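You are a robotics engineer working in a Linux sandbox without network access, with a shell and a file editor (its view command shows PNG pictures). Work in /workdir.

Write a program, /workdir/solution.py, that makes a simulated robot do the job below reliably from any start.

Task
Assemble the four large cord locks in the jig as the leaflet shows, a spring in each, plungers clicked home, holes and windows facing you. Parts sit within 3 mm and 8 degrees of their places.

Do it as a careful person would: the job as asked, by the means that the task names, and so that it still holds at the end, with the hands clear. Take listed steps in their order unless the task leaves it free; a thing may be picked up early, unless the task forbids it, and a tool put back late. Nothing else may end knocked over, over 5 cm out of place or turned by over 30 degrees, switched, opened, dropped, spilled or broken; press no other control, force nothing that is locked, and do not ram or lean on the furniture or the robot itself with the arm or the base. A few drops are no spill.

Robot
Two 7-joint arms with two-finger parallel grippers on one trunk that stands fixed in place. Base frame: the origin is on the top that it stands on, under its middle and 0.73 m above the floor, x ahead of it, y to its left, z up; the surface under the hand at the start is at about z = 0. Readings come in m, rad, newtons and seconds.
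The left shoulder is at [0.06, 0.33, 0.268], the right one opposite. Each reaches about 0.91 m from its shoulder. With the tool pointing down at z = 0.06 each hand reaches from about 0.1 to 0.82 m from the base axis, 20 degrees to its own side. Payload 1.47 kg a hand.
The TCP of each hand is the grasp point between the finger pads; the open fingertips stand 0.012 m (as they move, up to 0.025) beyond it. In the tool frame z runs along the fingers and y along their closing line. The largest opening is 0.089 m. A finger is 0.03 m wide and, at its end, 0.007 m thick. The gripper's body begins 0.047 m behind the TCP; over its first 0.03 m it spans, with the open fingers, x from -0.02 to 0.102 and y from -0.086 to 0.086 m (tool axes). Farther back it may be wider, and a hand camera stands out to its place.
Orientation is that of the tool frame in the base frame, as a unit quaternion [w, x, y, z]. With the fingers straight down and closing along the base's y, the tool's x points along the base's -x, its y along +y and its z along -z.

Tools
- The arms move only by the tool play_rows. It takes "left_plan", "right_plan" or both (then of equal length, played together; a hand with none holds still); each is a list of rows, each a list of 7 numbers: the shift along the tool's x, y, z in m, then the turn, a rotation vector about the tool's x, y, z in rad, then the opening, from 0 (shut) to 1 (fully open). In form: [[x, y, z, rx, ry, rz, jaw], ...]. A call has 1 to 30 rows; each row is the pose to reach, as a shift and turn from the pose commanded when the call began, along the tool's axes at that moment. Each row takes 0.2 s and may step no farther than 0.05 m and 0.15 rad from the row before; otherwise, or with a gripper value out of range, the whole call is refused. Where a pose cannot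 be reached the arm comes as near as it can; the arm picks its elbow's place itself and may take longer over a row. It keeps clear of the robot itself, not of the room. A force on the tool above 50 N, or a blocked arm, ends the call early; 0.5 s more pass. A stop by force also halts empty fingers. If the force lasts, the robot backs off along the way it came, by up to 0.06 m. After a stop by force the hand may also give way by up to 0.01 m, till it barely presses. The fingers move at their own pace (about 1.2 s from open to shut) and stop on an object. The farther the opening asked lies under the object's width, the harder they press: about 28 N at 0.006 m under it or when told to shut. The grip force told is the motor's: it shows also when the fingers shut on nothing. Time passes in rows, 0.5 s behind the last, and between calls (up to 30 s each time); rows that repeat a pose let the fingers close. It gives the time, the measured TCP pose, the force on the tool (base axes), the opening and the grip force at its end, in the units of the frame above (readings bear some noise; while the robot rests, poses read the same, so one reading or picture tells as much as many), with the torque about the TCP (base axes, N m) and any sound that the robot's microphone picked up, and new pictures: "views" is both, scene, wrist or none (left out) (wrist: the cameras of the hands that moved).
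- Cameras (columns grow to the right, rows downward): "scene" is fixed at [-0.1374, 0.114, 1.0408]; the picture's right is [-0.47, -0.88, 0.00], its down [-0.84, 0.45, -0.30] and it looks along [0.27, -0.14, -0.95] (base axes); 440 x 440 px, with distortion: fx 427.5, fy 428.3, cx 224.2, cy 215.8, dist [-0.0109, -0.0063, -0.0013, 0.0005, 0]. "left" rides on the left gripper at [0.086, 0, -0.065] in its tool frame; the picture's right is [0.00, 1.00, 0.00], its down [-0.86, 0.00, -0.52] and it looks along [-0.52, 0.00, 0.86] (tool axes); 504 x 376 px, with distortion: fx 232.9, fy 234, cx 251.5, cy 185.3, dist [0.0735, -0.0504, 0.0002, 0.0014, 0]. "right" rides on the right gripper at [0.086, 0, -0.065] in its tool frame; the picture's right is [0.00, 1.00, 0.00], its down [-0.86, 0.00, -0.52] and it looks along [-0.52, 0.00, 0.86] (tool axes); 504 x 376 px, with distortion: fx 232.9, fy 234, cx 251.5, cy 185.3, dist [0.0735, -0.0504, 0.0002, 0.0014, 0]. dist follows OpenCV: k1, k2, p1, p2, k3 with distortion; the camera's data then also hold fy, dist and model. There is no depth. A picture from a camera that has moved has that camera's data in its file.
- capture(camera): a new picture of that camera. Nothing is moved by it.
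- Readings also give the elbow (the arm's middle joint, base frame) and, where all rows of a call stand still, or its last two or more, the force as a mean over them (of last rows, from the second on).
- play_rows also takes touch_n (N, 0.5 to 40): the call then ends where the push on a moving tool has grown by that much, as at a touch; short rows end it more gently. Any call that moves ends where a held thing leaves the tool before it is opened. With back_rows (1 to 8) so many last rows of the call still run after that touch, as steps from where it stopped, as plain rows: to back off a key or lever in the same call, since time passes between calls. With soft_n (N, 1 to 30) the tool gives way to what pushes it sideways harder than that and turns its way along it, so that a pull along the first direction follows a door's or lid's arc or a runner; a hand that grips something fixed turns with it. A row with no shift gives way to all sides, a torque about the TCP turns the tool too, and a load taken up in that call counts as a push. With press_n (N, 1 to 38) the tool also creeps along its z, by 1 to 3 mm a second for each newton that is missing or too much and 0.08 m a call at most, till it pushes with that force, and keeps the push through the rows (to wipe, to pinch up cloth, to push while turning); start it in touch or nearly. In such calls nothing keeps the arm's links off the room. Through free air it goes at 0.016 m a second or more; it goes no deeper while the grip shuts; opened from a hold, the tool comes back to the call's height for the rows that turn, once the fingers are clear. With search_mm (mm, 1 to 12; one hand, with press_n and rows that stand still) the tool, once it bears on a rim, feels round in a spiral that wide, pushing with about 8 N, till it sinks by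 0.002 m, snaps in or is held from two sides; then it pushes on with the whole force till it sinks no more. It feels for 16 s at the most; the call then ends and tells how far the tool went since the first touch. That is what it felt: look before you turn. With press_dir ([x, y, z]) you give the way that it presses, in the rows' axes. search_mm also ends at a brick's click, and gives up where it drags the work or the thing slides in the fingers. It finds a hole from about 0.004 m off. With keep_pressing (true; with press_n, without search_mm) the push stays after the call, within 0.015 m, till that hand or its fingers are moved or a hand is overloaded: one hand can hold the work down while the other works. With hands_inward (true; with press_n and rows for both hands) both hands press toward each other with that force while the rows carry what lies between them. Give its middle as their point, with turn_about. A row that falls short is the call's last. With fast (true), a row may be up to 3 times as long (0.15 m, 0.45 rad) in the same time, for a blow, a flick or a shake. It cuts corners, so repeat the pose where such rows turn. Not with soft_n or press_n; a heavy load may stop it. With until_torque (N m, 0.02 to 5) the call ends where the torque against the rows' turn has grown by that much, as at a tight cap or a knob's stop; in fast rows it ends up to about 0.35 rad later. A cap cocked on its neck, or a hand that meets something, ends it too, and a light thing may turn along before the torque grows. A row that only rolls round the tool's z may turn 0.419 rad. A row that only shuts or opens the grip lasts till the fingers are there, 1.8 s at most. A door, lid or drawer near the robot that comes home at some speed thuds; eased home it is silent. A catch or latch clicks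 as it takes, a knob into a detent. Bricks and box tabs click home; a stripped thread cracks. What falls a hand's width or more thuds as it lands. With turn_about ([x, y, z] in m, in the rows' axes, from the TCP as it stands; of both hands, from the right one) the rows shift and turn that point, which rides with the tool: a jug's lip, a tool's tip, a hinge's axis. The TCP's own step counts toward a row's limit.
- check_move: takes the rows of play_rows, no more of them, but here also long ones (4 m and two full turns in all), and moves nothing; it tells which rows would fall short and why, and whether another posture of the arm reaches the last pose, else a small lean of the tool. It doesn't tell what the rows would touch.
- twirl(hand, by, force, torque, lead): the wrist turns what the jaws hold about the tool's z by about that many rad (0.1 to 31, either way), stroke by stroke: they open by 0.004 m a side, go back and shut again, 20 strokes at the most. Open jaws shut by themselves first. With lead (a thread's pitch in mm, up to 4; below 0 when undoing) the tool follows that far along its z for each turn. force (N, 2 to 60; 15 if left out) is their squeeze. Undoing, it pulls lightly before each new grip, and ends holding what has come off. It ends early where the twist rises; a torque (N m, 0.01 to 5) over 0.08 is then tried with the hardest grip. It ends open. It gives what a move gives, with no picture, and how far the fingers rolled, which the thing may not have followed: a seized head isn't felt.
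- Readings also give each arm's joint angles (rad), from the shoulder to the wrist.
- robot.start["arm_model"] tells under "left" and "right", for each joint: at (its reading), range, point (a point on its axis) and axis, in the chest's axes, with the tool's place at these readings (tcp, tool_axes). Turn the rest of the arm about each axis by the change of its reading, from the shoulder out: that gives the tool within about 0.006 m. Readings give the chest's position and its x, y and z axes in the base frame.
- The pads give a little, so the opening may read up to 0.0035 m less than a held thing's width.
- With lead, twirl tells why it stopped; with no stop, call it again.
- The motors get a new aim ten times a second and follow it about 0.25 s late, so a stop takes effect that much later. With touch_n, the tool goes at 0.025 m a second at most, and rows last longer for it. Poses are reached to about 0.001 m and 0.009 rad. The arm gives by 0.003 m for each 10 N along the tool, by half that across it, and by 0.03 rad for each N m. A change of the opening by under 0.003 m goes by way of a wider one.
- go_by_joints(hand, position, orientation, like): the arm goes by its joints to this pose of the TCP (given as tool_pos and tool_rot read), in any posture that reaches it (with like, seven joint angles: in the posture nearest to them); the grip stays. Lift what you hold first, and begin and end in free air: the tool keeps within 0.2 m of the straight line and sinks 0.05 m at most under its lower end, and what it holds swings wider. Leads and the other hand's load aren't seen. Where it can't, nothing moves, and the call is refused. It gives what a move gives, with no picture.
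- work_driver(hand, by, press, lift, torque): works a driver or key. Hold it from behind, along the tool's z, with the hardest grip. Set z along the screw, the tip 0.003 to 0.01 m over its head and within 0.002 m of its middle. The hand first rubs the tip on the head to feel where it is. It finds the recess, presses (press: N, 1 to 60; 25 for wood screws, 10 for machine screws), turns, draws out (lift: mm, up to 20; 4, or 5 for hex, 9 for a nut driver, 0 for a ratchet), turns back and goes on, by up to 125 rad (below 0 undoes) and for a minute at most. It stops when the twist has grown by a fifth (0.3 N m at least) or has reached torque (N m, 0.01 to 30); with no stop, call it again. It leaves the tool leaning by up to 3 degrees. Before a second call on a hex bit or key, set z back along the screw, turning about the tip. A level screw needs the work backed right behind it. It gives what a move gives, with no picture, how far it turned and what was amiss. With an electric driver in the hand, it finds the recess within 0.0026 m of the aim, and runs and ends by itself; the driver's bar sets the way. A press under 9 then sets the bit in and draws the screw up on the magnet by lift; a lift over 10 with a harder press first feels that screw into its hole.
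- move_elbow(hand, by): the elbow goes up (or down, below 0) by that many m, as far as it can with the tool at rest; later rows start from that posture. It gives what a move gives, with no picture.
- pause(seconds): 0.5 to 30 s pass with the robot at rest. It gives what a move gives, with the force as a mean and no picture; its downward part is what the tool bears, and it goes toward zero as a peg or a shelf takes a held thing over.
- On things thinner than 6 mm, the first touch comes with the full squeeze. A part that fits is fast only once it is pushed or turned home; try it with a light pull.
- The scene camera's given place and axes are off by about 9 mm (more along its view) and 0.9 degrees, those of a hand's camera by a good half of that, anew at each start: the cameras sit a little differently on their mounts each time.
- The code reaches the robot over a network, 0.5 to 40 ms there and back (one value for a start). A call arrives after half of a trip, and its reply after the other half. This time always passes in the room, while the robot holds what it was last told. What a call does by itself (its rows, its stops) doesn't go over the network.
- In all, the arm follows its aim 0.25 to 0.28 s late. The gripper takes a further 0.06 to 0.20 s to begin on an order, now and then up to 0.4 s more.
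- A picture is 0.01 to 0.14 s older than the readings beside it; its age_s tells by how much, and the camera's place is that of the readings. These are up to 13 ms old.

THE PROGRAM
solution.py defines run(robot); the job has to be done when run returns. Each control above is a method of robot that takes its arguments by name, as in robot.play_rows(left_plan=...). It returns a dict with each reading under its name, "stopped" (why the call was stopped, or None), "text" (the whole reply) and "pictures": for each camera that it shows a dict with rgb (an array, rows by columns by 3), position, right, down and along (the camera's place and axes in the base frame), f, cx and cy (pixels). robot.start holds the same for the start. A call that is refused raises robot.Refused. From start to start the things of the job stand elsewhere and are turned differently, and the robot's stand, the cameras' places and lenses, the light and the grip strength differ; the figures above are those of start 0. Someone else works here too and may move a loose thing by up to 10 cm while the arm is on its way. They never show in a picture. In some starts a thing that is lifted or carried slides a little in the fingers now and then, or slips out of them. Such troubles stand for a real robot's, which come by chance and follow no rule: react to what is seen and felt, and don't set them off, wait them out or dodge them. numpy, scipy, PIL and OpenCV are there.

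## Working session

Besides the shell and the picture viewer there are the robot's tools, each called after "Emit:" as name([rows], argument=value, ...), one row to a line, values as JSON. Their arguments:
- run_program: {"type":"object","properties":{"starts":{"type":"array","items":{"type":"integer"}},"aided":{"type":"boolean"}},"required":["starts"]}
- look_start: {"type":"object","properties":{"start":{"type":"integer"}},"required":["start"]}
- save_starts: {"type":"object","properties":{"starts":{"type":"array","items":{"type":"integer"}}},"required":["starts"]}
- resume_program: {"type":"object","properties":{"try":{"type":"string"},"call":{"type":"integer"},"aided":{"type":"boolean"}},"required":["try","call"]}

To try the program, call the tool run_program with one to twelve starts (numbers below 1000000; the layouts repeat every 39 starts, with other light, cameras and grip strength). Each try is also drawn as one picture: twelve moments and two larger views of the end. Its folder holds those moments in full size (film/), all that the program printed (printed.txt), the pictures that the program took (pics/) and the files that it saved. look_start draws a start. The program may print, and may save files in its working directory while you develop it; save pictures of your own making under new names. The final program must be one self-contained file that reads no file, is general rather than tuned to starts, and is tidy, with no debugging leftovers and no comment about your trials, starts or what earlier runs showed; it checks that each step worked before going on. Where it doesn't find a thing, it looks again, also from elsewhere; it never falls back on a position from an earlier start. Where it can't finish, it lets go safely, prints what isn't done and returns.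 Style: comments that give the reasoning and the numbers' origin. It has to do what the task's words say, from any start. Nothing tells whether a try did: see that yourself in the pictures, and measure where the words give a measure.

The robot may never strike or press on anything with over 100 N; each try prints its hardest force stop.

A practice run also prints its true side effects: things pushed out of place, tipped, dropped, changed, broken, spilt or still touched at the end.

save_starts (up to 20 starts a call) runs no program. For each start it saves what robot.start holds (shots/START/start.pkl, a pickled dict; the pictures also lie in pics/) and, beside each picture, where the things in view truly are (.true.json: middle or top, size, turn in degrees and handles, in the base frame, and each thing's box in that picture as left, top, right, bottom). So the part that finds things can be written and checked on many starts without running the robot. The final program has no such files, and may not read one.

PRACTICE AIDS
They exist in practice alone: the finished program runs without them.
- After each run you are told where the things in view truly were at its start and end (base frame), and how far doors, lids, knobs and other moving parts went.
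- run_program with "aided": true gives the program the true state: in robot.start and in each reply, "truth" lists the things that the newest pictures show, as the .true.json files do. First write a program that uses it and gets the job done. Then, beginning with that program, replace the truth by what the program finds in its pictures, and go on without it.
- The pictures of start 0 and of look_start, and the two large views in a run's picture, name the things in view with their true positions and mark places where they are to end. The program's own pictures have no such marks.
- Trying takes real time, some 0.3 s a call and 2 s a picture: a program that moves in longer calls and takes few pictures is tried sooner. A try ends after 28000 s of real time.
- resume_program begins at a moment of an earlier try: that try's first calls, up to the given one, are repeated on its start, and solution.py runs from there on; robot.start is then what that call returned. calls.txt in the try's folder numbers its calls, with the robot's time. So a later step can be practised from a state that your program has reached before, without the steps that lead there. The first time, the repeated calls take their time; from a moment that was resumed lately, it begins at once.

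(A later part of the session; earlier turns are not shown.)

```bash
cd /workdir && cat src/h_find.py src/i_handle.py
```

```text
# ---------------------------------------------------------------- searching the bench

class Finder(Mover):
    """Keeps the map of the bench up to date, and looks for what it lacks."""

    ROUND_HEIGHTS = (0.14, 0.11, 0.09)  # each round of searching looks from lower down, and from other places

    def __init__(self, robot):
        super().__init__(robot)
        self.cells = self.floors = self.unseen = None
        self.outlooks, self.search_round, self.ruled_out = {}, 0, []

    def scene(self, arm, floor=0.0):
        return Scene(arm.view(), self.bench, floor)

    def locate_jig(self):
        self.bench = bench = Bench(*find_jig(View(self.robot.start["pictures"]["scene"])))
        self.arms.sort(key=lambda arm: level_distance(arm.base, bench.centre))
        arm, views = self.main, []
        for yaw, opening in ((90, MAX_OPENING), (0, 0.045), (180, 0.02), (270, MAX_OPENING)):
            yaws = bench.yaw + (yaw + np.array([0, 20, -20, 40, -40])) * DEG
            goals = poses_holding(bench.centre, np.array([0.02, 0, 0.11]), yaws, 0.0)
            if self.travel(arm, goals[self.room(arm, goals, opening) > 10 * MM], opening) is not None:
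                views.append(arm.view())
        arm.mount, centre, yaw = fit_jig(views, calibrate(views), bench.centre, bench.yaw)
        bench.place_jig(centre, yaw)
        self.lay_out_search(0)
        for view in views:
            self.update_map(Scene(view, bench))

    def lay_out_search(self, search_round):
        """Cells of bench to look at, and for each arm the poses that would show them."""
        bench, half = self.bench, JIG_SIZE[:2] / 2 + 2 * MM
        cells = bench.from_jig(np.concatenate([
            grid(np.arange(-0.34, 0.26, 0.02), np.arange(-0.46, 0.47, 0.02), [0.005]),
            grid([-half[0], half[0]], np.linspace(-half[1], half[1], 12), [0.002])]))  # the foot of the jig's walls
        cells = cells[bench.is_open_bench(cells)]
        tops = bench.from_jig(np.concatenate([grid([-0.02, 0.02], np.linspace(-0.1, 0.1, 9), [JIG_TOP]),
                                              grid([BLOCK_BEHIND_JIG], np.linspace(-0.06, 0.06, 5), [BLOCK_TOP])]))
        self.cells = np.concatenate([cells, tops + 0.005 * UP])
        self.floors = np.r_[np.zeros(len(cells)), tops[:, 2]]
        # Only a stray is beyond the area, or on top of something.
        self.unseen = np.where((bench.beyond_area(self.cells) < 0) & (self.floors == 0), 1.0, 0.5 * (search_round > 0))
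        self.search_round, self.ruled_out = search_round, []
        phase = 0.37 * search_round
        # Radius, camera's direction and pitch. To see the foot of its own base, an arm has to lean its hand.
        stances = np.concatenate([grid(np.arange(0.17, 0.7, 0.075), (np.arange(8) + phase) * 45 * DEG, [0.0]),
                                  grid([0.17, 0.21, 0.245], np.array([135, 180, 225]) * DEG, [30 * DEG])])
        options = np.concatenate([grid([radius], np.arange(-2.2 + phase * 0.07 / radius, 2.2, 0.07 / radius), [facing], [pitch])
                                  for radius, facing, pitch in stances])
        radius, azimuth, facing, pitch = options.T
        for arm in self.arms:
            places = arm.base + radius[:, None] * heading(azimuth) + self.ROUND_HEIGHTS[search_round % 3] * UP
            poses = np.c_[places, azimuth + facing, pitch][bench.beyond_area(places) < 0.05]
            poses = poses[self.room(arm, poses, MAX_OPENING) > 15 * MM]
            self.outlooks[arm] = poses, np.array([self.cells_shown(pose) for pose in poses]).reshape(-1, len(self.cells))

    def cells_shown(self, pose):
        """The cells that the camera shows well: beside and before the open fingers, near, and not too flatly."""
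        camera = camera_places(pose[None])[0]
        sight = self.cells - camera
        back, left, depth = (sight @ tool_axes(pose)).T
        shown = (back < 0.05 * depth) & (back > -0.75 * depth) & (np.abs(left) < 0.8 * depth)
        shown &= (np.linalg.norm(sight, axis=1) < Scene.RANGE - 0.01) & (unit(sight)[:, 2] < -0.55)
        shown[shown] = ~self.bench.hides(camera, self.cells[shown])
        return shown

    def look_somewhere_new(self, arm):
        poses, shown = self.outlooks[arm]
        gain = shown @ self.unseen
        order = np.argsort(-gain / (1 + arm.effort(poses) / 60))
        order = order[gain[order] > 1.9]
        chosen = self.travel(arm, poses[order], MAX_OPENING)
        if chosen is None:
            self.outlooks[arm] = np.delete(poses, order[:10], 0), np.delete(shown, order[:10], 0)
            return len(order) > 10
        shown = shown[order[chosen]]
        for floor in {0.0, *self.floors[shown & (self.unseen > 0)]}:
            self.update_map(self.scene(arm, floor))
        self.unseen[shown] = 0
        return True

    def update_map(self, scene):
        """A part that is seen again gains belief; one that should be in sight and is not loses it."""
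        sighted = [part for part in scene.parts() if not any(part.overlaps(other) for other in self.ruled_out)]
        for known in self.bench.parts:
            if known.floor == scene.floor and scene.shows(known) and not any(scene.covers(known, part.centre) for part in sighted):
                known.belief = min(known.belief, 6) - 4
        self.bench.parts = [known for known in self.bench.parts if known.belief > -5]
        for part in sighted:
            same = [known for known in self.bench.parts if known.overlaps(part)]
            best = max([part, *same], key=lambda one: one.belief)
            best.belief += 1.5 * any(known.kind is part.kind for known in same)
            self.bench.add(best)

    def lost_near(self, point, dropped=False):
        """The bench round this point is now the first place to look; things get moved by up to 0.1 m."""
        distance = level_distance(self.cells, point)
        urgency = np.where(distance < 0.13, 10.0, np.where(distance < 0.25, 1.0, 0.0))
        self.unseen = np.maximum(self.unseen, urgency * ((self.floors == 0) | dropped & (distance < 0.1)))

    def find(self, kind, colour):
        """The study of such a part. The likelier and cheaper ways of finding one are tried first."""
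        tried, last_round = [], self.search_round + 2
        while True:
            untried = [part for part in self.bench.parts if not any(part.overlaps(other) for other in tried)]
            likely = [part for part in untried if (part.kind, part.colour) == (kind, colour) and part.belief > 0]
            doubtful = sorted((part for part in untried if part.belief < CERTAIN), key=lambda part: -part.belief)
            alike = [part for part in doubtful if part.kind is kind]
            if likely:
                part = min(likely, key=lambda part: level_distance(part.centre, self.bench.centre) + (part.belief < 2))
            elif self.look_somewhere_new(self.main):
                continue
            elif alike:
                part = alike[0]
            elif self.look_somewhere_new(self.arms[1]):
                continue
            elif doubtful:
                part = doubtful[0]
            elif self.search_round < last_round:
                self.lay_out_search(self.search_round + 1)
                tried = []
                for part in self.bench.parts:
                    part.belief = min(part.belief, 6)
                continue
            else:
                raise DeadEnd(f"no {colour} {kind.name} is to be seen")
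            tried.append(part)
            study = self.study(part, (kind, colour))
            if study and (study.part.kind, study.part.colour) == (kind, colour):
                return study

    def study(self, part, sought=None):
        """Look at a part from as many sides as it takes, or till it is not the one sought. None if there is none."""
        study = Study(part)
        while len(study.looks) < 5 and len(study.wanted()):
            arm = self.go_close(study)
            if arm is None:
                break
            scene = self.scene(arm, part.floor)
            if not study.looks and part.floor == 0:
                self.update_map(scene)
            self.bench.forget(study.part)
            found = study.add(scene)
            if part.belief > 3 and not (found and study.part.overlaps(part)):
                self.lost_near(part.centre)
            if not found:
                return None if study.looks else self.ruled_out.append(part)
            self.bench.add(study.part)
            if sought and study.sure_of_colour and (study.part.kind, study.part.colour) != sought:
                break
        return study if study.looks and study.part.belief >= CERTAIN else None

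    # Elevation (degrees), distance (mm) and pitch (degrees) of a close look. The low ones show a
    # hole best; the others fit in tight places.
    STANCES = np.array([[30, 85, 38], [36, 115, 25], [62, 115, 0], [50, 135, 0], [32, 140, 25], [45, 160, 30],
                        [38, 175, 0], [40, 200, 25]])

    def close_poses(self, part, stances, yaws):
        (elevation, distance, pitch) = (stances * [DEG, MM, DEG]).T
        cameras = part.centre + distance[:, None] * (np.sin(elevation)[:, None] * UP - np.cos(elevation)[:, None] * heading(yaws))
        return raised(poses_holding(cameras, MOUNT_PLACE, yaws, pitch), 2 * part.kind.radius + 0.03, part.floor + LOOK_HEIGHT)

    def go_close(self, study):
        """Bring a camera close to the part, as nearly as can be along a wanted direction; tell whose, or None."""
        part, wanted = study.part, study.wanted()
        opening = 2 * part.kind.radius + 0.03
        options = grid(np.arange(len(self.STANCES)), wanted[0] + np.arange(36) * 10 * DEG)
        stances, yaws = self.STANCES[options[:, 0].astype(int)], options[:, 1]
        poses = self.close_poses(part, stances, yaws)
        aside = np.abs(wrap(yaws[:, None] - wanted, np.pi)).min(1)
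        fresh = (np.abs(wrap(yaws[:, None] - study.directions)) > 25 * DEG).all(1)
        rim = at_height(part.centre, part.ground + 1 * MM) + (part.kind.radius + 2 * MM) * heading(np.arange(8) * 45 * DEG)
        hidden = self.bench.hides(camera_places(poses)[:, None], rim[self.bench.has_floor(rim, part.ground)]).any(1)
        cost = 0.4 * stances[:, 1] + aside / DEG + 30 * self.crowded(poses, part) + 30 * hidden
        for arm in self.arms:
            good = fresh & (self.room(arm, poses, opening) > 6 * MM) & self.in_sight(poses, opening, part)
            if self.travel(arm, poses[good][np.argsort((cost + arm.effort(poses))[good])], opening) is not None:
                return arm
            if study.looks:
                break
        return None

    def in_sight(self, poses, opening, part):
        foot = at_height(part.centre, part.ground + 3 * MM)
        return would_see(poses, opening, part.centre) & ~self.bench.hides(camera_places(poses), foot)

    def crowded(self, poses, part):
        """From which of these poses would another part be in line with this one?"""
        sights, crowded = unit(part.centre - camera_places(poses)), np.zeros(len(poses), bool)
        for other in self.bench.parts:
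            if other.belief > 0 and not other.overlaps(part):
                apart = np.linalg.norm(np.cross(other.centre - part.centre, sights), axis=1)
                crowded |= apart < (other.kind.height + part.kind.height) / 2 + 5 * MM
        return crowded


# ---------------------------------------------------------------- picking up and setting down

GRASP_ROOM = 8 * MM           # opening beyond a part's width: several times the error of aim
FLATTEST_PITCH = -72 * DEG    # any flatter, and the plug on the hand would meet the bench before a held part does
PAD_HALF_WIDTH = 15 * MM
PAD_OFFSETS = np.array([0, 3, -3, 6, -6, 9, -9, 11, -11, 12.5, -12.5, 13.5, -13.5]) * MM
END_HOLD = 6 * MM             # so much of a lying part is between the pads when it is stood up


@dataclass
class Grasps:
    poses: np.ndarray  # the best first
    width: float       # the most that the part can measure between the fingers


class Handler(Finder):
    def __init__(self, robot):
        super().__init__(robot)
        self.failed_grasps = np.zeros((0, 5))

    def grasp_options(self, part, yaws, pitches, offsets):
        """Poses for all combinations, with the gripped spot that far along the pads; and what each costs."""
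        kind = part.kind
        yaw, pitch, offset = grid(yaws, np.array(pitches) * DEG, offsets).T
        spot = part.centre if kind is SHELL or part.lying else at_height(part.centre, part.centre[2] + kind.grip_height - kind.height / 2)
        local = np.c_[offset, 0 * offset, np.full(len(yaw), fingertip(2 * kind.radius) - kind.grip_depth)]
        poses = raised(poses_holding(spot, local, yaw, pitch), 2 * kind.radius, part.ground + 0.3 * MM)
        return poses, np.abs(offset) / (2 * MM) + np.abs(pitch) / (8 * DEG)

    def ranked(self, arm, part, poses, cost, width, least_room):
        room = self.room(arm, poses, width + GRASP_ROOM, part)
        failures = ((level_distance(poses[:, None], self.failed_grasps) < 0.02)
                    & (np.abs(wrap(poses[:, 3:4] - self.failed_grasps[:, 3], np.pi)) < 25 * DEG)).sum(1)
        cost = (cost + arm.effort(poses) / 10 + 3 * np.maximum(4 - room / MM, 0) + 10 * failures
                + 2 * ~self.in_sight(raised(poses, width, part.ground + LOOK_HEIGHT), width, part))
        return Grasps(poses[room >= least_room][np.argsort(cost[room >= least_room])], width)

    def yaws_round(self, part):
        """All round from the hole's direction, and square to the jig for parts that stand close to it."""
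        first = bearing(part.axis if part.hole is None else part.hole)
        return np.r_[first + np.arange(36) * 10 * DEG, self.bench.yaw + np.arange(4) * 90 * DEG]

    def jig_grasps(self, part, nest, facing=None):
        """Grasps of an upright part with which the main hand can also put it into that nest.

        The hand is turned along the part's hole, or along `facing`, as nearly as there is room for.
        """
        poses, cost = self.grasp_options(part, self.yaws_round(part), [0, 6, 11, 15], PAD_OFFSETS)
        pitch = poses[:, 4]
        askew = 0 * cost if part.hole is None else wrap(poses[:, 3] - bearing(part.hole), np.pi)
        local = ((part.centre - poses[:, :3])[:, None] @ tool_axes(poses))[:, 0]
        over = at_height(nest.centre, SHELL_TOP + part.kind.height / 2 - (8 * MM if part.kind is SHELL else 0))
        good = np.any([self.room(self.main, poses_holding(over, local, self.bench.yaw + askew + way, pitch), 0.036) > 2 * MM
                       for way in (0, np.pi)], axis=0)
        # Pads on a shell's holes, or on the flats by a plunger's windows, would twist it.
        good &= np.abs(askew) < (61 if part.kind is SHELL else 31) * DEG
        if part.kind is SHELL:  # it drops into the nest by as much as the pads reach below its middle
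            drop = part.centre[2] - hand_corners(poses, 2 * SHELL.radius)[..., 2].min(1)
            good &= (np.abs(local[:, 0]) < 6.5 * MM) & (drop < 8.2 * MM)
            cost += drop / MM
        # The hand leans more than a little only where the nest is too close to the arm's base for it to stand straight.
        good &= pitch < pitch[good].min(initial=np.inf) + 7 * DEG
        cost += np.abs(askew if facing is None else wrap(poses[:, 3] - facing, np.pi)) / (10 * DEG) + pitch / (4 * DEG)
        return self.ranked(self.main, part, poses[good], cost[good], 2 * part.kind.radius, 2.5 * MM)

    def righting_grasps(self, part):
        """Grasps with the part's top towards the camera, so that laying the hand flat stands the part up."""
        kind, yaws = part.kind, self.yaws_round(part)
        if part.tilt < 150 * DEG:
            yaws = bearing(part.axis) + np.array([np.pi, 0] if kind is SPRING else [np.pi])
        if kind is SHELL or not part.lying:
            poses, cost = self.grasp_options(part, yaws, [25, 15, 0], [0.0])
            cost = -cost
        else:  # only its top end is between the pads, at the corner that will be lowest
            poses, cost = self.grasp_options(part, yaws, [0], [-PAD_HALF_WIDTH + END_HOLD - kind.height / 2])
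        return self.ranked(self.main, part, poses, cost, 2 * kind.radius, 1.5 * MM)

    def relay_grasps(self, arm, part):
        """Any grasp that will do for moving the part into the open as it is."""
        lying = part.lying and part.kind is not SHELL
        poses, cost = self.grasp_options(part, self.yaws_round(part), [0, 7, 15, 25, 33, -20, -35], PAD_OFFSETS)
        along = part.axis if lying else part.hole
        askew = 0 * cost if along is None else np.abs(wrap(poses[:, 3] - bearing(along), np.pi))
        # Where leaning has lifted the pads off the part, the grasp is no good.
        good = fingertip(0.02) - dot(part.centre - poses[:, :3], tool_axes(poses)[..., 2]) > (2 * MM if lying or part.kind is SHELL else -1)
        width = np.hypot(2 * part.kind.radius, lying * part.kind.height)
        return self.ranked(arm, part, poses[good], (cost + askew / (10 * DEG))[good], width, 0.7 * MM)

    def hover(self, arm, part, grasps):
        """Go to just above the first of the grasps that is in reach; returns it, or None."""
        if not len(grasps.poses):
            return None
        opening = grasps.width + GRASP_ROOM
        hovers = raised(grasps.poses, opening, part.ground + LOOK_HEIGHT)
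        tight = self.bench.clearance(hovers, opening) < 5 * MM
        hovers[tight] = raised(hovers[tight], opening, CLEAR_HEIGHT)
        chosen = self.travel(arm, hovers, opening, below=grasps.poses)
        return None if chosen is None else grasps.poses[chosen]

    def pick(self, arm, study, grasps):
        """Look once more from just above, then take the part up. False if none of the grasps is in reach."""
        part = study.part
        grasp = self.hover(arm, part, grasps)
        if grasp is None:
            return False
        scene = self.scene(arm, part.floor)
        # This look counts most, since the arm's errors are the same here as at the grip.
        if scene.shows(part) and not (study.add(scene, 4.0) and study.part.agrees_with(part)):
            self.bench.forget(part)
            self.lost_near(part.centre)
            raise Setback(f"the {part} is not where it was")
        self.take_up(arm, study.part, shifted(grasp, study.part.centre - part.centre), grasps.width)
        return True

    def take_up(self, arm, part, grasp, width):
        met = arm.feel_for(grasp) > 2.5 * MM
        if not met:
            arm.set_jaw(part.kind.squeeze_to)
        if met or not arm.grips or not 2 * part.kind.radius - 3.5 * MM < arm.opening < width + 1.5 * MM:
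            self.failed_grasps = np.vstack([self.failed_grasps, grasp])
            arm.set_jaw(width + GRASP_ROOM)
            raise Setback(f"the fingers {'met something beside' if met else 'got no proper hold of'} the {part}")
        self.bench.forget(part)
        arm.held, arm.grip_pitch = replace(part.moved(-arm.place @ arm.axes, arm.axes.T), floor=0.0), grasp[4]
        arm.held.centre[1] = 0  # the fingers centre it between them
        arm.lift()

    def let_go(self, arm):
        """Open a little and draw back. Returns the part, placed where the hand had it."""
        part, arm.held = arm.held.moved(arm.place, arm.axes), None
        arm.set_jaw(arm.opening + GRASP_ROOM)
        arm.lift()
        return part

    def free_spots(self):
        """Places on the bench where the main hand can take a part from any side."""
        bench = self.bench
        spots = bench.from_jig(grid(np.arange(-0.22, 0.11, 0.02), np.arange(-0.32, 0.33, 0.02), [0.0]))
        reach = level_distance(spots, self.main.base)
        free = bench.is_open_bench(spots, 0.035) & (reach > 0.25) & (reach < 0.6) & (level_distance(spots, np.zeros(3)) > 0.17)
        free &= level_distance(spots, self.arms[1].base) > 0.25
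        for place in [part.centre for part in bench.parts if part.belief > 0] + list(self.cells[(self.unseen >= 1) & (self.floors == 0)]):
            free &= level_distance(spots, place) > 0.04
        return spots[free]

    def set_down(self, arm, pitch):
        """Put the held part on a free spot, with the hand at this pitch."""
        held, spots = arm.held, self.free_spots()
        height = Part.resting(held.kind, tool_axes(np.r_[0, 0, 0, 0, pitch]) @ held.axis).centre
        spot, yaw = grid(np.arange(len(spots)), arm.pose[3] + np.arange(36) * 10 * DEG).T
        poses = raised(poses_holding(spots[spot.astype(int)] + height, held.centre, yaw, pitch), arm.opening, 0.5 * MM)
        # A hand that lies flat must not lie where the map ends.
        poses = poses[self.stands_well(arm, poses) & (self.bench.beyond_area(poses[:, :3] - 0.13 * tool_axes(poses)[..., 2]) < -0.03)]
        poses = poses[np.argsort(arm.effort(poses) + level_distance(poses, arm.place) / 0.02)][:1000]
        poses = poses[self.room(arm, poses, arm.opening + GRASP_ROOM) > 6 * MM]
        chosen = self.travel(arm, raised(poses, arm.opening, arm.clear_height), below=poses, look=False)
        if chosen is None:
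            raise Setback("there is no free spot in reach")
        arm.feel_for(poses[chosen])
        self.bench.add(self.let_go(arm))

    def survey(self):
        """Look at all that has not been seen, or may have changed: a spot is free only if it has been seen to be."""
        while self.look_somewhere_new(self.main):
            pass

    def move_into_open(self, study):
        """Put a part on a free spot, standing it up on the way if there is room for that grasp."""
        part = study.part
        self.survey()
        if not part.upright and self.pick(self.main, study, self.righting_grasps(part)):
            return self.set_down(self.main, max(self.main.grip_pitch - part.tilt, FLATTEST_PITCH))
        for arm in self.arms:
            if self.pick(arm, study, self.relay_grasps(arm, part)):
                return self.set_down(arm, arm.grip_pitch)
        raise Setback(f"the {part} cannot be gripped where it is")

    def fetch(self, kind, nest):
        """End with such a part upright in the main hand."""
        for _ in range(5):
            study = self.find(kind, nest.part_in_place(kind).colour)
            if study.part.upright and not len(study.wanted()) and self.pick(self.main, study, self.jig_grasps(study.part, nest)):
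                return
            self.move_into_open(study)
        raise Setback(f"the {study.part} will not stand up")
```

```bash
cd /workdir && cat src/j_job.py src/e_bench.py
```

```text
# ---------------------------------------------------------------- the job

class Job(Handler):
    """Each part is put in and then checked in a picture; what a check finds amiss is put right, or taken out again."""

    MOST_TURNS = 16            # of putting in and checking, for one part of one lock; it takes two if all goes well
    MOST_ASKEW = 5 * DEG       # the task allows 8 degrees, and a picture tells a shell's turn to within 2
    ROCKING = 28 * DEG         # a spring leans by up to 42 degrees, and tips back from under 27

    def bring_over(self, nest, foot_height):
        """Hold the part over the nest, its hole along the jig's front-to-back line. Returns that pose."""
        arm, held = self.main, self.main.held
        askew = 0 if held.hole is None else wrap(bearing(tool_axes(np.r_[0, 0, 0, 0, arm.grip_pitch]) @ held.hole), np.pi)
        poses = poses_holding(at_height(nest.centre, foot_height + held.kind.height / 2), held.centre,
                              self.bench.yaw - askew + np.array([np.pi, 0]), arm.grip_pitch)
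        poses = poses[self.room(arm, poses, arm.opening) > 1 * MM]
        chosen = self.travel(arm, poses)
        if chosen is None:
            raise Setback(f"nest {nest.number} is out of reach")
        return poses[chosen]

    def put_shell(self, nest):
        """The fingers cannot enter the nest: they let go just above the jig."""
        arm = self.main
        over = self.bring_over(nest, JIG_TOP + 6 * MM)
        arm.feel_for(shifted(over, (JIG_TOP + 1 * MM - hand_corners(over, arm.opening)[:, 2].min()) * UP))
        self.let_go(arm)

    def put_spring(self, nest):
        """Its fall drives it into the pocket at the bottom of the bore."""
        self.bring_over(nest, SHELL_TOP + 6 * MM)
        self.let_go(self.main)

    def put_plunger(self, nest):
        arm, gap = self.main, 4 * MM
        over = self.bring_over(nest, SHELL_TOP + gap)
        if arm.feel_for(shifted(over, -(gap + 5 * MM) * UP)) > 2.5 * MM:
            raise Setback(f"the plunger does not enter shell {nest.number}")
        # It clicks at about 5 N. The aim is 4 mm too deep, as the arm gives and the plunger may slide in the pads.
        for force in (9, 14):
            arm.straight(shifted(over, (FOOT_IN_JIG[PLUNGER] - SHELL_TOP - gap - 4 * MM) * UP), touch_n=force)
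            if "snap" in str(arm.reply.get("heard")):
                break
        self.let_go(arm)

    def study_shell(self, nest):
        """Close looks at the shell in a nest, which is a loose part on the map from then on. None if there is none."""
        shell = replace(nest.parts.pop(SHELL), hole=heading(self.bench.yaw))
        self.bench.add(shell)
        try:
            return self.study(shell)
        except Setback:
            nest.expect(SHELL)
            raise

    def check_shell(self, nest):
        study = self.study_shell(nest)
        if study is None:
            self.lost_near(nest.centre, dropped=True)
            raise Setback(f"there is no shell in nest {nest.number}")
        shell = study.part
        if shell.colour == nest.colour and shell.upright and abs(wrap(bearing(shell.hole) - self.bench.yaw, np.pi)) < self.MOST_ASKEW:
            self.bench.forget(shell)
            nest.parts[SHELL] = nest.part_in_place(SHELL)
            nest.unchecked.discard(SHELL)
        else:
            print(f"The shell in nest {nest.number} does not sit right; taking it out again.")
            nest.expect(SHELL)
            self.move_into_open(study)

    def inspect(self, nest, poses, opening, see, in_place):
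        """What `see` finds in the nest, or None. Anything amiss is believed only after looks from three sides."""
        findings, poses = [], poses[self.room(self.main, poses, opening) > 5 * MM]
        while len(findings) < 3 and (chosen := self.travel(self.main, poses, opening)) is not None:
            findings.append(see())
            if findings[-1] and in_place(findings[-1]):
                break
            poses = poses[np.abs(wrap(poses[:, 3] - poses[chosen, 3])) > 35 * DEG]
        if not findings:
            raise Setback(f"nest {nest.number} cannot be looked at")
        return next(filter(None, reversed(findings)), None)

    def check_spring(self, nest):
        arm, opening = self.main, 0.015
        yaws, pitches = grid(np.arange(12) * 30 * DEG, np.array([-12, 0]) * DEG).T
        poses = poses_holding(at_height(nest.centre, 0.12), MOUNT_PLACE, yaws, pitches)
        poses[:, 2] += np.maximum(LOOK_HEIGHT - hand_corners(poses, opening)[..., 2].min(1), 0)
        spring = self.inspect(nest, poses[np.argsort(arm.effort(poses) + pitches / (4 * DEG))], opening,
                              lambda: see_spring(arm.view(), nest), lambda spring: spring.upright)
        if spring is None:
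            del nest.parts[SPRING]
            self.lost_near(nest.centre, dropped=True)
            raise Setback(f"there is no spring in shell {nest.number}")
        if spring.upright:
            nest.unchecked.discard(SPRING)
        else:
            print(f"The spring in shell {nest.number} leans; rocking the shell.")
            self.rock(nest, bearing(spring.axis))

    def rock(self, nest, way):
        """Take the shell up, tilt it to and fro this way so that its spring tips into the pocket, and put it back."""
        arm = self.main
        study = self.study_shell(nest)
        try:
            if not (study and study.part.upright and self.pick(arm, study, self.jig_grasps(study.part, nest, way))):
                raise Setback(f"shell {nest.number} cannot be gripped")
        finally:
            nest.expect(SHELL)
        spots = np.vstack([nest.centre, self.free_spots()])
        spots = at_height(spots[np.argsort(level_distance(spots, nest.centre))], arm.clear_height + 0.02)
        pitches = arm.grip_pitch + self.ROCKING * np.array([0, 1, -1, 1, -1, 0])
        swings = poses_holding(spots[:, None], arm.held.centre, np.full((len(spots), 1), arm.pose[3]), pitches)
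        swings = swings[(self.room(arm, swings.reshape(-1, 5), arm.opening).reshape(len(spots), -1) > 10 * MM).all(1)]
        chosen = self.travel(arm, swings[:, 0], look=False)
        if chosen is not None:
            for pose in swings[chosen, 1:]:
                arm.straight(pose)
        self.put_shell(nest)

    def check_plunger(self, nest):
        arm, home, opening = self.main, nest.parts[PLUNGER], 0.06
        stances, yaws = grid(np.arange(3), self.bench.yaw + np.array([205, 155, 25, -25, 180, 0]) * DEG).T
        poses = self.close_poses(home, self.STANCES[stances.astype(int)], yaws)

        def is_home(plunger):  # it then shows 1 mm high; one that only rests on its spring stands 3 mm higher still
            return plunger.centre[2] < home.centre[2] + 2.4 * MM

        plunger = self.inspect(nest, poses[would_see(poses, opening, home.centre)], opening,
                               lambda: see_plunger(self.scene(arm, NEST_FLOOR), nest), is_home)
        if plunger is None:
            del nest.parts[PLUNGER]
            self.lost_near(nest.centre, dropped=True)
            raise Setback(f"there is no plunger in shell {nest.number}")
        if is_home(plunger):
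            nest.unchecked.discard(PLUNGER)
            return
        print(f"The plunger in shell {nest.number} is not home; taking it out again.")
        self.survey()
        plunger.floor = SHELL_TOP
        grasps = self.relay_grasps(arm, plunger)
        grasp = self.hover(arm, plunger, grasps)
        if grasp is None:
            raise Setback(f"the plunger in shell {nest.number} cannot be gripped")
        self.take_up(arm, plunger, grasp, grasps.width)
        del nest.parts[PLUNGER]
        nest.expect(SPRING)
        self.set_down(arm, arm.grip_pitch)

    def take_turn(self, kind, nest):
        put, check = {SHELL: (self.put_shell, self.check_shell), SPRING: (self.put_spring, self.check_spring),
                      PLUNGER: (self.put_plunger, self.check_plunger)}[kind]
        if kind in nest.parts:
            check(nest)
        else:
            self.fetch(kind, nest)
            put(nest)
            nest.expect(kind)

    def recover(self):
        """After a setback: get the hands clear and empty, and look for what they have lost."""
        for arm in self.arms:
            lost, arm.held = (None, arm.held) if arm.grips else (arm.held, None)
            arm.lift()
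            if arm.held:
                self.set_down(arm, arm.grip_pitch)
            if lost:
                self.lost_near(arm.place, dropped=True)
                for nest in self.bench.nests:  # it may have fallen in
                    if level_distance(nest.centre, arm.place) < 0.04 and (lost.kind is SHELL or SHELL in nest.parts):
                        nest.expect(lost.kind)
                self.survey()

    def assemble(self):
        """All shells, then all springs, then all plungers. A lock that is stuck does not hold up the others."""
        self.locate_jig()
        tasks = [(kind, nest) for kind in FOOT_IN_JIG for nest in self.bench.nests]
        turns, upset = dict.fromkeys(tasks, 0), False
        while True:
            stuck = {nest for kind, nest in tasks if turns[kind, nest] >= self.MOST_TURNS and not nest.has(kind)}
            task = next(((kind, nest) for kind, nest in tasks if not nest.has(kind) and nest not in stuck), None)
            if task is None:
                break
            turns[task] += 1
            try:
                if upset:
                    self.recover()
                    upset = False
                else:
                    self.take_turn(*task)
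            except Setback as setback:
                print(f"Setback: {setback}.")
                turns[task] += self.MOST_TURNS * isinstance(setback, DeadEnd)
                upset = True
        for arm in self.arms:
            self.park(arm)
        for kind, nest in tasks:
            if not nest.has(kind):
                print(f"Not done: the {kind.name} of lock {nest.number}.")


def run(robot):
    Job(robot).assemble()


# ---------------------------------------------------------------- the map of the bench

@dataclass(eq=False)
class Nest:
    number: int
    colour: str
    centre: np.ndarray
    parts: dict = field(default_factory=dict)    # what is in it, or may be, by kind
    unchecked: set = field(default_factory=set)  # the kinds of these that no picture has yet shown in place

    def part_in_place(self, kind):
        centre = at_height(self.centre, FOOT_IN_JIG[kind] + kind.height / 2)
        return Part(kind, centre, belief=1.0, floor=FOOT_IN_JIG[kind], tone=1.0 if self.colour == "beige" else -1.0)

    def expect(self, kind):
        self.parts[kind] = self.part_in_place(kind)
        self.unchecked.add(kind)

    def has(self, kind):
        return kind in self.parts and kind not in self.unchecked


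class Bench:
    """Where the jig, the parts and the obstacles are. Obstacles are kept as balls (x, y, z, r)."""

    # The leaflet stands 0.16 m or more behind the jig, leaning back by 1 in 2. Cartons and spools
    # begin 0.26 m behind the jig, and all of it is lower than 0.29 m. Then comes the wall.
    LEAFLET_FOOT, LEAFLET_HALF_WIDTH, LEAFLET_SLOPE = 0.16, 0.215, 0.5
    STOCK_FRONT, STOCK_HEIGHT, WALL = 0.26, 0.29, 0.39
    # The lock parts are set out in this area; a stray may be 0.1 m beyond it. To the right of it
    # lie the buckles of the next station.
    AREA_FRONT, AREA_RIGHT, AREA_LEFT, STRAY = -0.25, -0.365, 0.37, 0.1

    def __init__(self, centre, yaw):
        self.parts = []
        self.leaflet_foot = self.LEAFLET_FOOT
        self.nests = [Nest(i + 1, colour, centre) for i, colour in enumerate(LOCK_COLOURS)]
        self.place_jig(centre, yaw)

    def place_jig(self, centre, yaw):
        self.centre, self.yaw, self.axes = centre, yaw, turn(yaw * UP)
        for i, nest in enumerate(self.nests):
            nest.centre = self.from_jig([0, (1.5 - i) * NEST_PITCH, 0])

    def from_jig(self, points):
        return self.centre + np.asarray(points) @ self.axes.T

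    def to_jig(self, points):
        return (points - self.centre) @ self.axes

    def add(self, part):
        """Enter a part in place of whatever was thought to be there."""
        self.forget(part)
        self.parts.append(part)
        ahead, left, _ = self.to_jig(part.centre)
        if abs(left) < self.LEAFLET_HALF_WIDTH and part.belief >= CERTAIN:  # a part that is in sight is not under the leaflet
            self.leaflet_foot = max(self.leaflet_foot, min(ahead + 0.025, 0.2))

    def forget(self, part):
        self.parts = [other for other in self.parts if not other.overlaps(part)]

    def fixed_balls(self, ground):
        """The top at the height `ground` is left out: grasps keep off it as they keep off the bench."""
        def slab(size, ahead=0.0, left=0.0):
            x, y = (np.linspace(-s / 2, s / 2, int(s / 0.004) + 2) for s in size[:2])
            return grid(x + ahead, y + left, [size[2]], [0.0])

        tab_middle = (JIG_SIZE[1] + TAB_SIZE[1]) / 2
        leaflet = grid([0.0], np.linspace(-1, 1, 22) * (self.LEAFLET_HALF_WIDTH - 0.01),
                       np.arange(0.04, 0.275, 0.02), [0.01])
        leaflet[:, 0] = self.leaflet_foot + 0.011 + self.LEAFLET_SLOPE * leaflet[:, 2]
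        balls = np.concatenate([slab(JIG_SIZE), slab(TAB_SIZE, left=tab_middle), slab(TAB_SIZE, left=-tab_middle),
                                slab(BLOCK_SIZE, ahead=BLOCK_BEHIND_JIG), leaflet])
        balls = np.c_[self.from_jig(balls[:, :3]), balls[:, 3]][balls[:, 2] != ground]
        heights = np.arange(0.0, 0.3, 0.02)
        columns = [grid(base[:1], base[1:2], heights, [0.052]) for base in ARM_BASES.values()]
        flanges = [np.c_[base + 0.056 * heading(np.arange(40) * 9 * DEG) + 0.004 * UP, np.full(40, 0.008)]
                   for base in ARM_BASES.values()]
        pole = [grid([0.0], [0.0], heights, [0.025]), [[0, 0, 0, POLE_FOOT_RADIUS]],
                grid([0.03, 0.045, 0.06], [-0.014, 0, 0.014], [0.1], [0.016])]  # with its plate
        return np.concatenate([balls, *columns, *flanges, *pole])

    def distance_from_back(self, points):
        """From the stock and the wall."""
        ahead, _, height = np.moveaxis(self.to_jig(points), -1, 0)
        return np.minimum(np.maximum(self.STOCK_FRONT - ahead, height - self.STOCK_HEIGHT), self.WALL - ahead)

    def clearance(self, poses, opening, ignoring=None):
        """The hand's distance from the nearest obstacle at each pose, counted up to 20 mm."""
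        parts = self.parts + [part for nest in self.nests for part in nest.parts.values()]
        balls = np.concatenate([self.fixed_balls(ignoring.ground if ignoring else 0.0)]
                               + [part.balls() for part in parts
                                  if part.belief > 0 and not (ignoring and part.overlaps(ignoring))])
        corners, axes, limit = hand_corners(poses, opening), tool_axes(poses), 0.02
        gap = np.minimum(self.distance_from_back(corners).min(1), np.where(corners[..., 2].min(1) > 0, limit, -limit))
        for (low, high), box in zip(hand_boxes(opening), np.split(corners, corners.shape[1] // 8, axis=1)):
            reach = limit + balls[:, 3:]
            near = balls[((balls[:, :3] > box.min((0, 1)) - reach) & (balls[:, :3] < box.max((0, 1)) + reach)).all(1)]
            if len(near):
                inside = (near[:, :3] - poses[:, None, :3]) @ axes
                outside = np.linalg.norm(inside - np.clip(inside, low, high), axis=-1)
                gap = np.minimum(gap, (outside - near[:, 3]).min(1))
        return gap

    def lock_boxes(self):
        """What stands in the nests, as (low, high) boxes in the jig's frame."""
        return [self.to_jig(nest.centre) + np.array([[-1, -1, 0], [1, 1, 0]]) * part.kind.radius
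                + np.outer([-0.5, 0.5], part.kind.height * UP) + part.centre[2] * UP
                for nest in self.nests for part in nest.parts.values()]

    def hides(self, camera, points):
        """Is the jig, a lock in it, the block or the robot in the line of sight?"""
        box = np.array([[-0.5, -0.5, 0], [0.5, 0.5, 1]])
        jig = np.array([box * JIG_SIZE, box * BLOCK_SIZE + [BLOCK_BEHIND_JIG, 0, 0], *self.lock_boxes()])
        robot = [[base - [0.05, 0.05, 0], base + [0.05, 0.05, 0.3]] for base in ARM_BASES.values()]
        robot += [[[-0.04, -0.04, 0], [0.04, 0.04, 0.1]], [[-0.1, -0.03, 0.09], [0.075, 0.03, 0.11]]]
        return (crosses_boxes(self.to_jig(camera), self.to_jig(points), jig)
                | crosses_boxes(camera, points, np.array(robot)))

    def beyond_area(self, points):
        """How far outside the area of the lock parts; below zero inside."""
        ahead, left, _ = np.moveaxis(self.to_jig(points), -1, 0)
        return np.max([self.AREA_FRONT - ahead, self.AREA_RIGHT - left, left - self.AREA_LEFT], axis=0)

    def is_open_bench(self, points, margin=0.0):
        """Could a loose part be here, this far from the jig, the block, the leaflet and the robot?"""
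        ahead, left, _ = np.moveaxis(np.abs(self.to_jig(points)), -1, 0)
        behind = self.to_jig(points)[..., 0]
        taken = (ahead < JIG_SIZE[0] / 2 + margin) & (left < JIG_SIZE[1] / 2 + margin)
        taken |= (ahead < TAB_SIZE[0] / 2 + margin) & (left < JIG_SIZE[1] / 2 + TAB_SIZE[1] + margin)
        taken |= (np.abs(behind - BLOCK_BEHIND_JIG) < BLOCK_SIZE[0] / 2 + margin) & (left < BLOCK_SIZE[1] / 2 + margin)
        taken |= behind > np.where(left < self.LEAFLET_HALF_WIDTH, 0.19, self.STOCK_FRONT) - margin
        taken |= level_distance(points, np.zeros(3)) < POLE_FOOT_RADIUS + margin
        for base in ARM_BASES.values():
            taken |= level_distance(points, base) < ARM_FOOT_RADIUS + margin
        return ~taken & (self.beyond_area(points) < self.STRAY)

    def has_floor(self, points, floor, margin=0.0):
        """Could a loose part rest here at this height: on the bench, on the block, on the jig or in a nest?"""
        if floor == 0:
            return self.is_open_bench(points, margin)
        local = self.to_jig(points)
        from_nests = np.min([level_distance(points, nest.centre) for nest in self.nests], axis=0)
        if floor == NEST_FLOOR:
            return from_nests < 6 * MM
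        if floor == BLOCK_TOP:
            return (np.abs(local - [BLOCK_BEHIND_JIG, 0, 0])[..., :2] < BLOCK_SIZE[:2] / 2).all(-1)
        return (np.abs(local)[..., :2] < JIG_SIZE[:2] / 2).all(-1) & (from_nests > NEST_RADIUS)
```

```bash
cd /workdir && cat src/d_outline.py src/d_part.py src/d_vision.py src/d_zcal.py
```

```text
# ---------------------------------------------------------------- fitting outlines

def strokes(points):
    """An outline is a list of short strokes, each a pair of points."""
    return np.stack([points[..., :-1, :], points[..., 1:, :]], -2)


def line(start, end, count):
    return strokes(np.linspace(start, end, count + 1, axis=-2))


def polygon(corners, count):
    return np.concatenate([line(a, b, count) for a, b in zip(corners, np.roll(corners, -1, axis=0))])


def arc(centre, first, second, count, extent=2 * np.pi):
    """From the first radius vector round by way of the second; the strokes' middles lie on the circle."""
    cos, sin = heading(np.linspace(0, extent, count + 1)).T[:2, :, None] / np.cos(extent / count / 2)
    return strokes(centre[..., None, :] + cos * first[..., None, :] + sin * second[..., None, :])


def fit_outlines(trace, start, spread, reaches):
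    """Adjust parameters till outlines lie on the pictures' edges (robust Gauss-Newton).

    trace(parameters) gives a list of (view, pixels, normals); `spread` is how far each parameter
    may be expected to be from `start`; each round seeks the edges within one of the `reaches` (px).
    """
    x, spread = np.array(start, float), np.array(spread, float)
    for reach in reaches:
        traces, steps = trace(x), np.arange(-reach, reach + 0.1, 0.25)
        profiles = np.concatenate([view.support(pixels[:, None] + steps[:, None] * normals[:, None], normals[:, None], 0.7)
                                   for view, pixels, normals in traces])
        best = np.argmax(profiles * np.exp(-0.5 * (steps / reach) ** 2), axis=1)
        crest = np.maximum(profiles - 0.6 * profiles[np.arange(len(best)), best, None], 0)
        crest *= np.abs(steps - steps[best, None]) < 1.3
        gaps = crest @ steps / (crest.sum(1) + 1e-9)
        strength = np.maximum(profiles[np.arange(len(best)), best], 0) ** 2
        pixels, normals = (np.concatenate([one[i] for one in traces]) for i in (1, 2))
        slopes = np.column_stack([((np.concatenate([one[1] for one in trace(x + 0.01 * change)]) - pixels) * normals).sum(1) / 0.01
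                                  for change in np.diag(spread)])
        step = np.zeros(len(x))
        for _ in range(4):
            weights = strength / (1 + ((gaps - slopes @ step) / (0.35 * reach)) ** 2)
            step = np.linalg.solve(slopes.T * weights @ slopes + np.eye(len(x)),
                                   slopes.T * weights @ gaps - (x - start) / spread)
        x = x + step * spread
    return x


# ---------------------------------------------------------------- the parts' shapes

CERTAIN = 50.0  # the belief in a part that has been seen from close by, or handled


@dataclass(eq=False)
class Part:
    kind: Kind
    centre: np.ndarray
    axis: np.ndarray = field(default_factory=UP.copy)  # from its foot to its top
    hole: np.ndarray | None = None                      # along the cord hole or window, either way
    belief: float = 0.0                                 # log-odds that it is really there
    floor: float = 0.0                                  # the height of what it rests on
    tone: float = 0.0                                   # above 0 for beige, below for black

    @classmethod
    def resting(cls, kind, axis=UP, floor=0.0):
        """A part of this kind at the height at which it rests with its axis this way."""
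        along, across = abs(axis[2]), np.hypot(*axis[:2])
        height = along * kind.height / 2 + across * (SHELL_FLAT if kind is SHELL else kind.radius)
        if kind is SHELL and along < kind.height / 2 / kind.radius:
            height = kind.radius
        return cls(kind, (floor + height) * UP, axis, floor=floor)

    def __str__(self):
        return f"{self.colour} {self.kind.name}"

    @property
    def colour(self):
        return "steel" if self.kind is SPRING else "beige" if self.tone > 0 else "black"

    @property
    def ground(self):
        """The height of the surface round it."""
        return JIG_TOP if self.floor == NEST_FLOOR else self.floor

    @property
    def tilt(self):
        return angle_between(self.axis, UP)

    @property
    def upright(self):
        return self.tilt < 15 * DEG

    @property
    def lying(self):
        return abs(self.axis[2]) < 0.5

    def overlaps(self, other):
        return level_distance(self.centre, other.centre) < max(self.kind.radius, other.kind.radius, 7 * MM) + 3 * MM

    def agrees_with(self, other):
        return (str(self) == str(other) and level_distance(self.centre, other.centre) < 4 * MM
                and angle_between(self.axis, other.axis * (np.sign(self.axis @ other.axis) if self.kind is SPRING else 1)) < 35 * DEG)

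    def moved(self, place, axes):
        """This part, given in a frame with that origin and those axes, in the outer frame."""
        return replace(self, centre=place + axes @ self.centre, axis=axes @ self.axis,
                       hole=None if self.hole is None else axes @ self.hole)

    def spot(self, height):
        """The point of its axis that lies this far above its foot."""
        return self.centre + (height - self.kind.height / 2) * self.axis

    def balls(self):
        radius, height = self.kind.radius, self.kind.height
        heights = [height / 2] if self.kind is SHELL else np.linspace(radius / 2, height - radius / 2, 4)
        return np.array([[*self.spot(h), radius] for h in heights])

    def silhouette(self, camera, grown=0.0):
        """Its outline as seen from `camera`. The centre may be an array of many."""
        sight = unit(camera - self.centre)
        side = unit(np.cross(self.axis, sight) + 1e-9)
        radius, half = self.kind.radius - 0.15 * MM + grown, self.kind.height / 2
        if self.kind is SHELL:  # a ball with two flats
            sine = radius / np.linalg.norm(camera - self.centre, axis=-1, keepdims=True)
            rim = arc(sine * sight, side, np.cross(sight, side), 32)
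            rise = unit(rim) @ self.axis[:, None]
            kept = np.clip(rise, -half / radius, half / radius)
            ball = kept * self.axis + np.sqrt(1 - kept ** 2) * unit(unit(rim) - rise * self.axis)
            return self.centre[..., None, None, :] + radius * ball
        foot, top = self.spot(-grown), self.spot(2 * half + grown - (self.kind is PLUNGER) * MM)  # its cap is domed
        side, near = radius * side, radius * np.cross(side, self.axis) * np.sign(sight @ self.axis[:, None] + 1e-9)
        return np.concatenate([arc(top, side, -near, 8, np.pi), arc(foot, side, near, 8, np.pi),
                               line(foot + side, top + side, 6), line(foot - side, top - side, 6)], -3)

    def mouth(self):
        """The inner edge of the chamfer round a shell's bore."""
        side = 7.2 * MM * unit(np.cross(self.axis, [1, 2, 3]))
        return arc(self.spot(20.7 * MM), side, np.cross(self.axis, side), 20)

    def hole_edges(self, holes):
        """The edge of the cord hole or window at the end of each of these directions, and its outward normals."""
        sideways, up, _ = heading(np.linspace(0, 2 * np.pi, 25)).T
        if self.kind is SHELL:  # round, 3.2 mm above the ball's centre
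            sideways, up = 4.2 * sideways, 3.2 + 4.2 * up
            out = np.sqrt(13.9 ** 2 - sideways ** 2 - up ** 2)
        else:  # square above and rounded below, in a flat
            sideways, up = np.clip(5 * sideways, -4, 4), np.clip(5 * up - 2, -6.8, 1.8)
            out = np.minimum(5.8, np.sqrt(6.8 ** 2 - sideways ** 2))
        frames = np.stack([holes, np.cross(self.axis, holes), np.broadcast_to(self.axis, holes.shape)], -2)
        edges = strokes(np.c_[out, sideways, up] @ frames) * MM
        normals = edges.mean(-2) if self.kind is SHELL else edges.mean(-2) - (edges.mean(-2) @ self.axis)[..., None] * self.axis
        return self.centre + edges, unit(normals)


# ---------------------------------------------------------------- finding the jig

def ring_response(field, radius):
    """At each pixel, how much of a circle of this radius (in pixels) the edges draw round it."""
    rows, columns = np.mgrid[-int(radius) - 2:int(radius) + 3, -int(radius) - 2:int(radius) + 3]
    weight = np.maximum(1 - np.abs(np.hypot(rows, columns) - radius), 0)
    kernel = weight / weight.sum() * np.exp(2j * np.arctan2(rows, columns))
    return cv2.filter2D(field[..., 0], -1, kernel.real) + cv2.filter2D(field[..., 1], -1, kernel.imag)


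def plan_view(view, image, xs, ys, z):
    """The image as it would look from straight above if all were at height z; x runs down the rows."""
    return view.read(view.project(grid(xs, ys, [z])), image).reshape(len(xs), len(ys), *image.shape[2:])


def peaks(score, apart, floor):
    """Indices of the local maxima above `floor`, the highest first."""
    found = np.argwhere((score == ndimage.maximum_filter(score, apart)) & (score > floor))
    return found[np.argsort(-score[tuple(found.T)])]


def nest_places(centres, yaws):
    across = (1.5 - np.arange(len(LOCK_COLOURS)))[:, None] * NEST_PITCH
    return centres[..., None, :] + across * heading(np.asarray(yaws) + np.pi / 2)[..., None, :]


def fit_nests(view, centre, yaw, reach):
    """Where, within `reach` of this guess, the picture draws four nests best: (score, centre, yaw)."""
    step = 1.5 * MM
    span = np.arange(-0.14, 0.14, step)
    plan = plan_view(view, view.logs, centre[0] + span, centre[1] + span, JIG_TOP)
    rings = ring_response(edge_field(plan, 1.0, 0.02), (NEST_RADIUS - 0.7 * MM) / step)
    shifts = np.arange(-reach, reach, step)
    options = grid(shifts, shifts, [0.0], yaw + np.arange(-6, 6.1, 1) * DEG)
    cells = (nest_places(options[:, :3], options[:, 3])[..., :2] - span[0]) / step
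    scores = np.sort(view.read(cells[..., ::-1], rings), axis=1)[:, :3].mean(1)  # the weakest three decide
    best = np.argmax(scores)
    return scores[best], centre + options[best, :3], options[best, 3]


def find_jig(view):
    """The jig's centre and yaw, or None. The yellow block is easy to spot; the nests tell its front."""
    step = 4 * MM
    xs, ys = np.arange(-0.2, 0.9, step), np.arange(-0.9, 0.9, step)
    yellow = plan_view(view, view.logs[..., 1] - view.logs[..., 2], xs, ys, BLOCK_TOP)
    window = grid(*[np.arange(-26, 27) * step] * 2, [0.0])

    def mean_over(yaw, ahead, left, half_length):
        inside = (np.abs(window @ turn(yaw * UP) - [ahead, left, 0])[:, :2] < [0.01, half_length]).all(1)
        return cv2.filter2D(yellow, -1, (inside / inside.sum()).reshape(53, 53))

    yaws = np.arange(0, 180, 5) * DEG
    contrast = np.array([
        np.minimum(*[mean_over(yaw, 0, side * 0.033, 0.033) for side in (-1, 1)])
        - np.max([mean_over(yaw, side * 0.033, 0, 0.066) for side in (-1, 1)]
                 + [mean_over(yaw, 0, side * 0.092, 0.008) for side in (-1, 1)], axis=0) for yaw in yaws])
    contrast *= view.in_frame(view.project(grid(xs, ys, [0.0]))).reshape(yellow.shape)
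    fits = []
    for row, column in peaks(contrast.max(0), 15, 0.1)[:6]:
        for yaw in yaws[contrast[:, row, column].argmax()] + np.array([0, np.pi]):
            fits.append(fit_nests(view, np.array([xs[row], ys[column], 0]) - BLOCK_BEHIND_JIG * heading(yaw), yaw, 0.025))
    score, centre, yaw = max(fits, key=lambda fit: fit[0], default=(0, None, None))
    return (centre, wrap(yaw)) if score > 0.3 else None


# ---------------------------------------------------------------- calibrating a hand camera

# Edges of a finger that stand out against the bench, measured in calibrated pictures: from, to (in mm:
# x as the tool's, y out from the pad's face, z from the fingertip), strokes, widest opening at which it shows.
FINGER_EDGES = [((15.9, 2.7, -2.7), (15.9, 6.4, -2.7), 4, 1), ((15.9, 7.2, -4.2), (15.9, 7.2, -12.7), 8, 1),
                ((8.4, 13.9, -15.4), (8.4, 13.9, -27), 10, 0.05), ((8.4, 9.7, -13.9), (8.4, 13.2, -13.9), 3, 0.03),
                ((-14.5, -0.4, -35), (-14.5, -0.4, -5), 14, 1), ((-11, -0.4, -1.85), (11, -0.4, -1.85), 10, 1)]


def finger_outline(opening):
    one = np.concatenate([line(a, b, count) for a, b, count, widest in FINGER_EDGES if opening < widest]) * MM
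    one += [0, opening / 2, fingertip(opening)]
    return np.concatenate([one, one * [1, -1, 1]])


def jig_outline():
    """The top edges of the jig, its nests and the block, in the jig's frame."""
    corners = np.array([[0.5, 0.5, 1], [-0.5, 0.5, 1], [-0.5, -0.5, 1], [0.5, -0.5, 1]])
    nests = [arc(at_height(place, JIG_TOP), *NEST_RADIUS * np.eye(3)[:2], 24) for place in nest_places(np.zeros(3), 0.0)]
    return np.concatenate([polygon(corners * JIG_SIZE, 24), *nests,
                           polygon(corners * BLOCK_SIZE, 16) + [BLOCK_BEHIND_JIG, 0, 0]])


MOUNT_SPREAD = np.array([4 * MM, 4 * MM, 6 * MM, 0.4 * DEG, 0.4 * DEG, 0.4 * DEG])  # from the description


def finger_traces(views, mount):
    for view in views:
        view.set_mount(mount)
    return [(view, *view.trace(view.from_tool(finger_outline(view.opening)))) for view in views]


def calibrate(views):
    """The camera's mounting error, from where the fingers show. It is exact near the fingers."""
    shifts = grid(np.arange(-12, 12.1, 1), np.arange(-12, 12.1, 1), np.arange(-20, 20.1, 2)) * MM
    scores = 0
    for view in views:
        view.set_mount(np.zeros(6))
        outline = view.from_tool(finger_outline(view.opening))[::2]
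        scores += view.support(*view.trace(outline - (shifts @ view.axes.T)[:, None, None]), 1.4).mean(1)
    mount = fit_outlines(lambda x: finger_traces(views, x), np.r_[shifts[np.argmax(scores)], 0, 0, 0],
                         MOUNT_SPREAD * [1, 1, 1, 0.01, 0.01, 0.01], (3, 2, 1.5))
    finger_traces(views, mount)
    return mount


def fit_jig(views, mount, centre, yaw):
    """The camera's mounting error and the jig's centre and yaw, together, from views all round it."""
    _, centre, yaw = max((fit_nests(view, centre, yaw, 0.035) for view in views), key=lambda fit: fit[0])
    outline = jig_outline()

    def trace(x):
        placed = outline @ turn(x[8] * UP).T + [x[6], x[7], 0]
        return finger_traces(views, x[:6]) + [(view, *view.trace(placed)) for view in views]

    x = fit_outlines(trace, np.r_[mount, centre[:2], yaw], np.r_[MOUNT_SPREAD, 0.01, 0.01, 3 * DEG], (6, 5, 4, 3, 2, 2, 1.5))
    trace(x)
    return x[:6], np.r_[x[6:8], 0], x[8]
```

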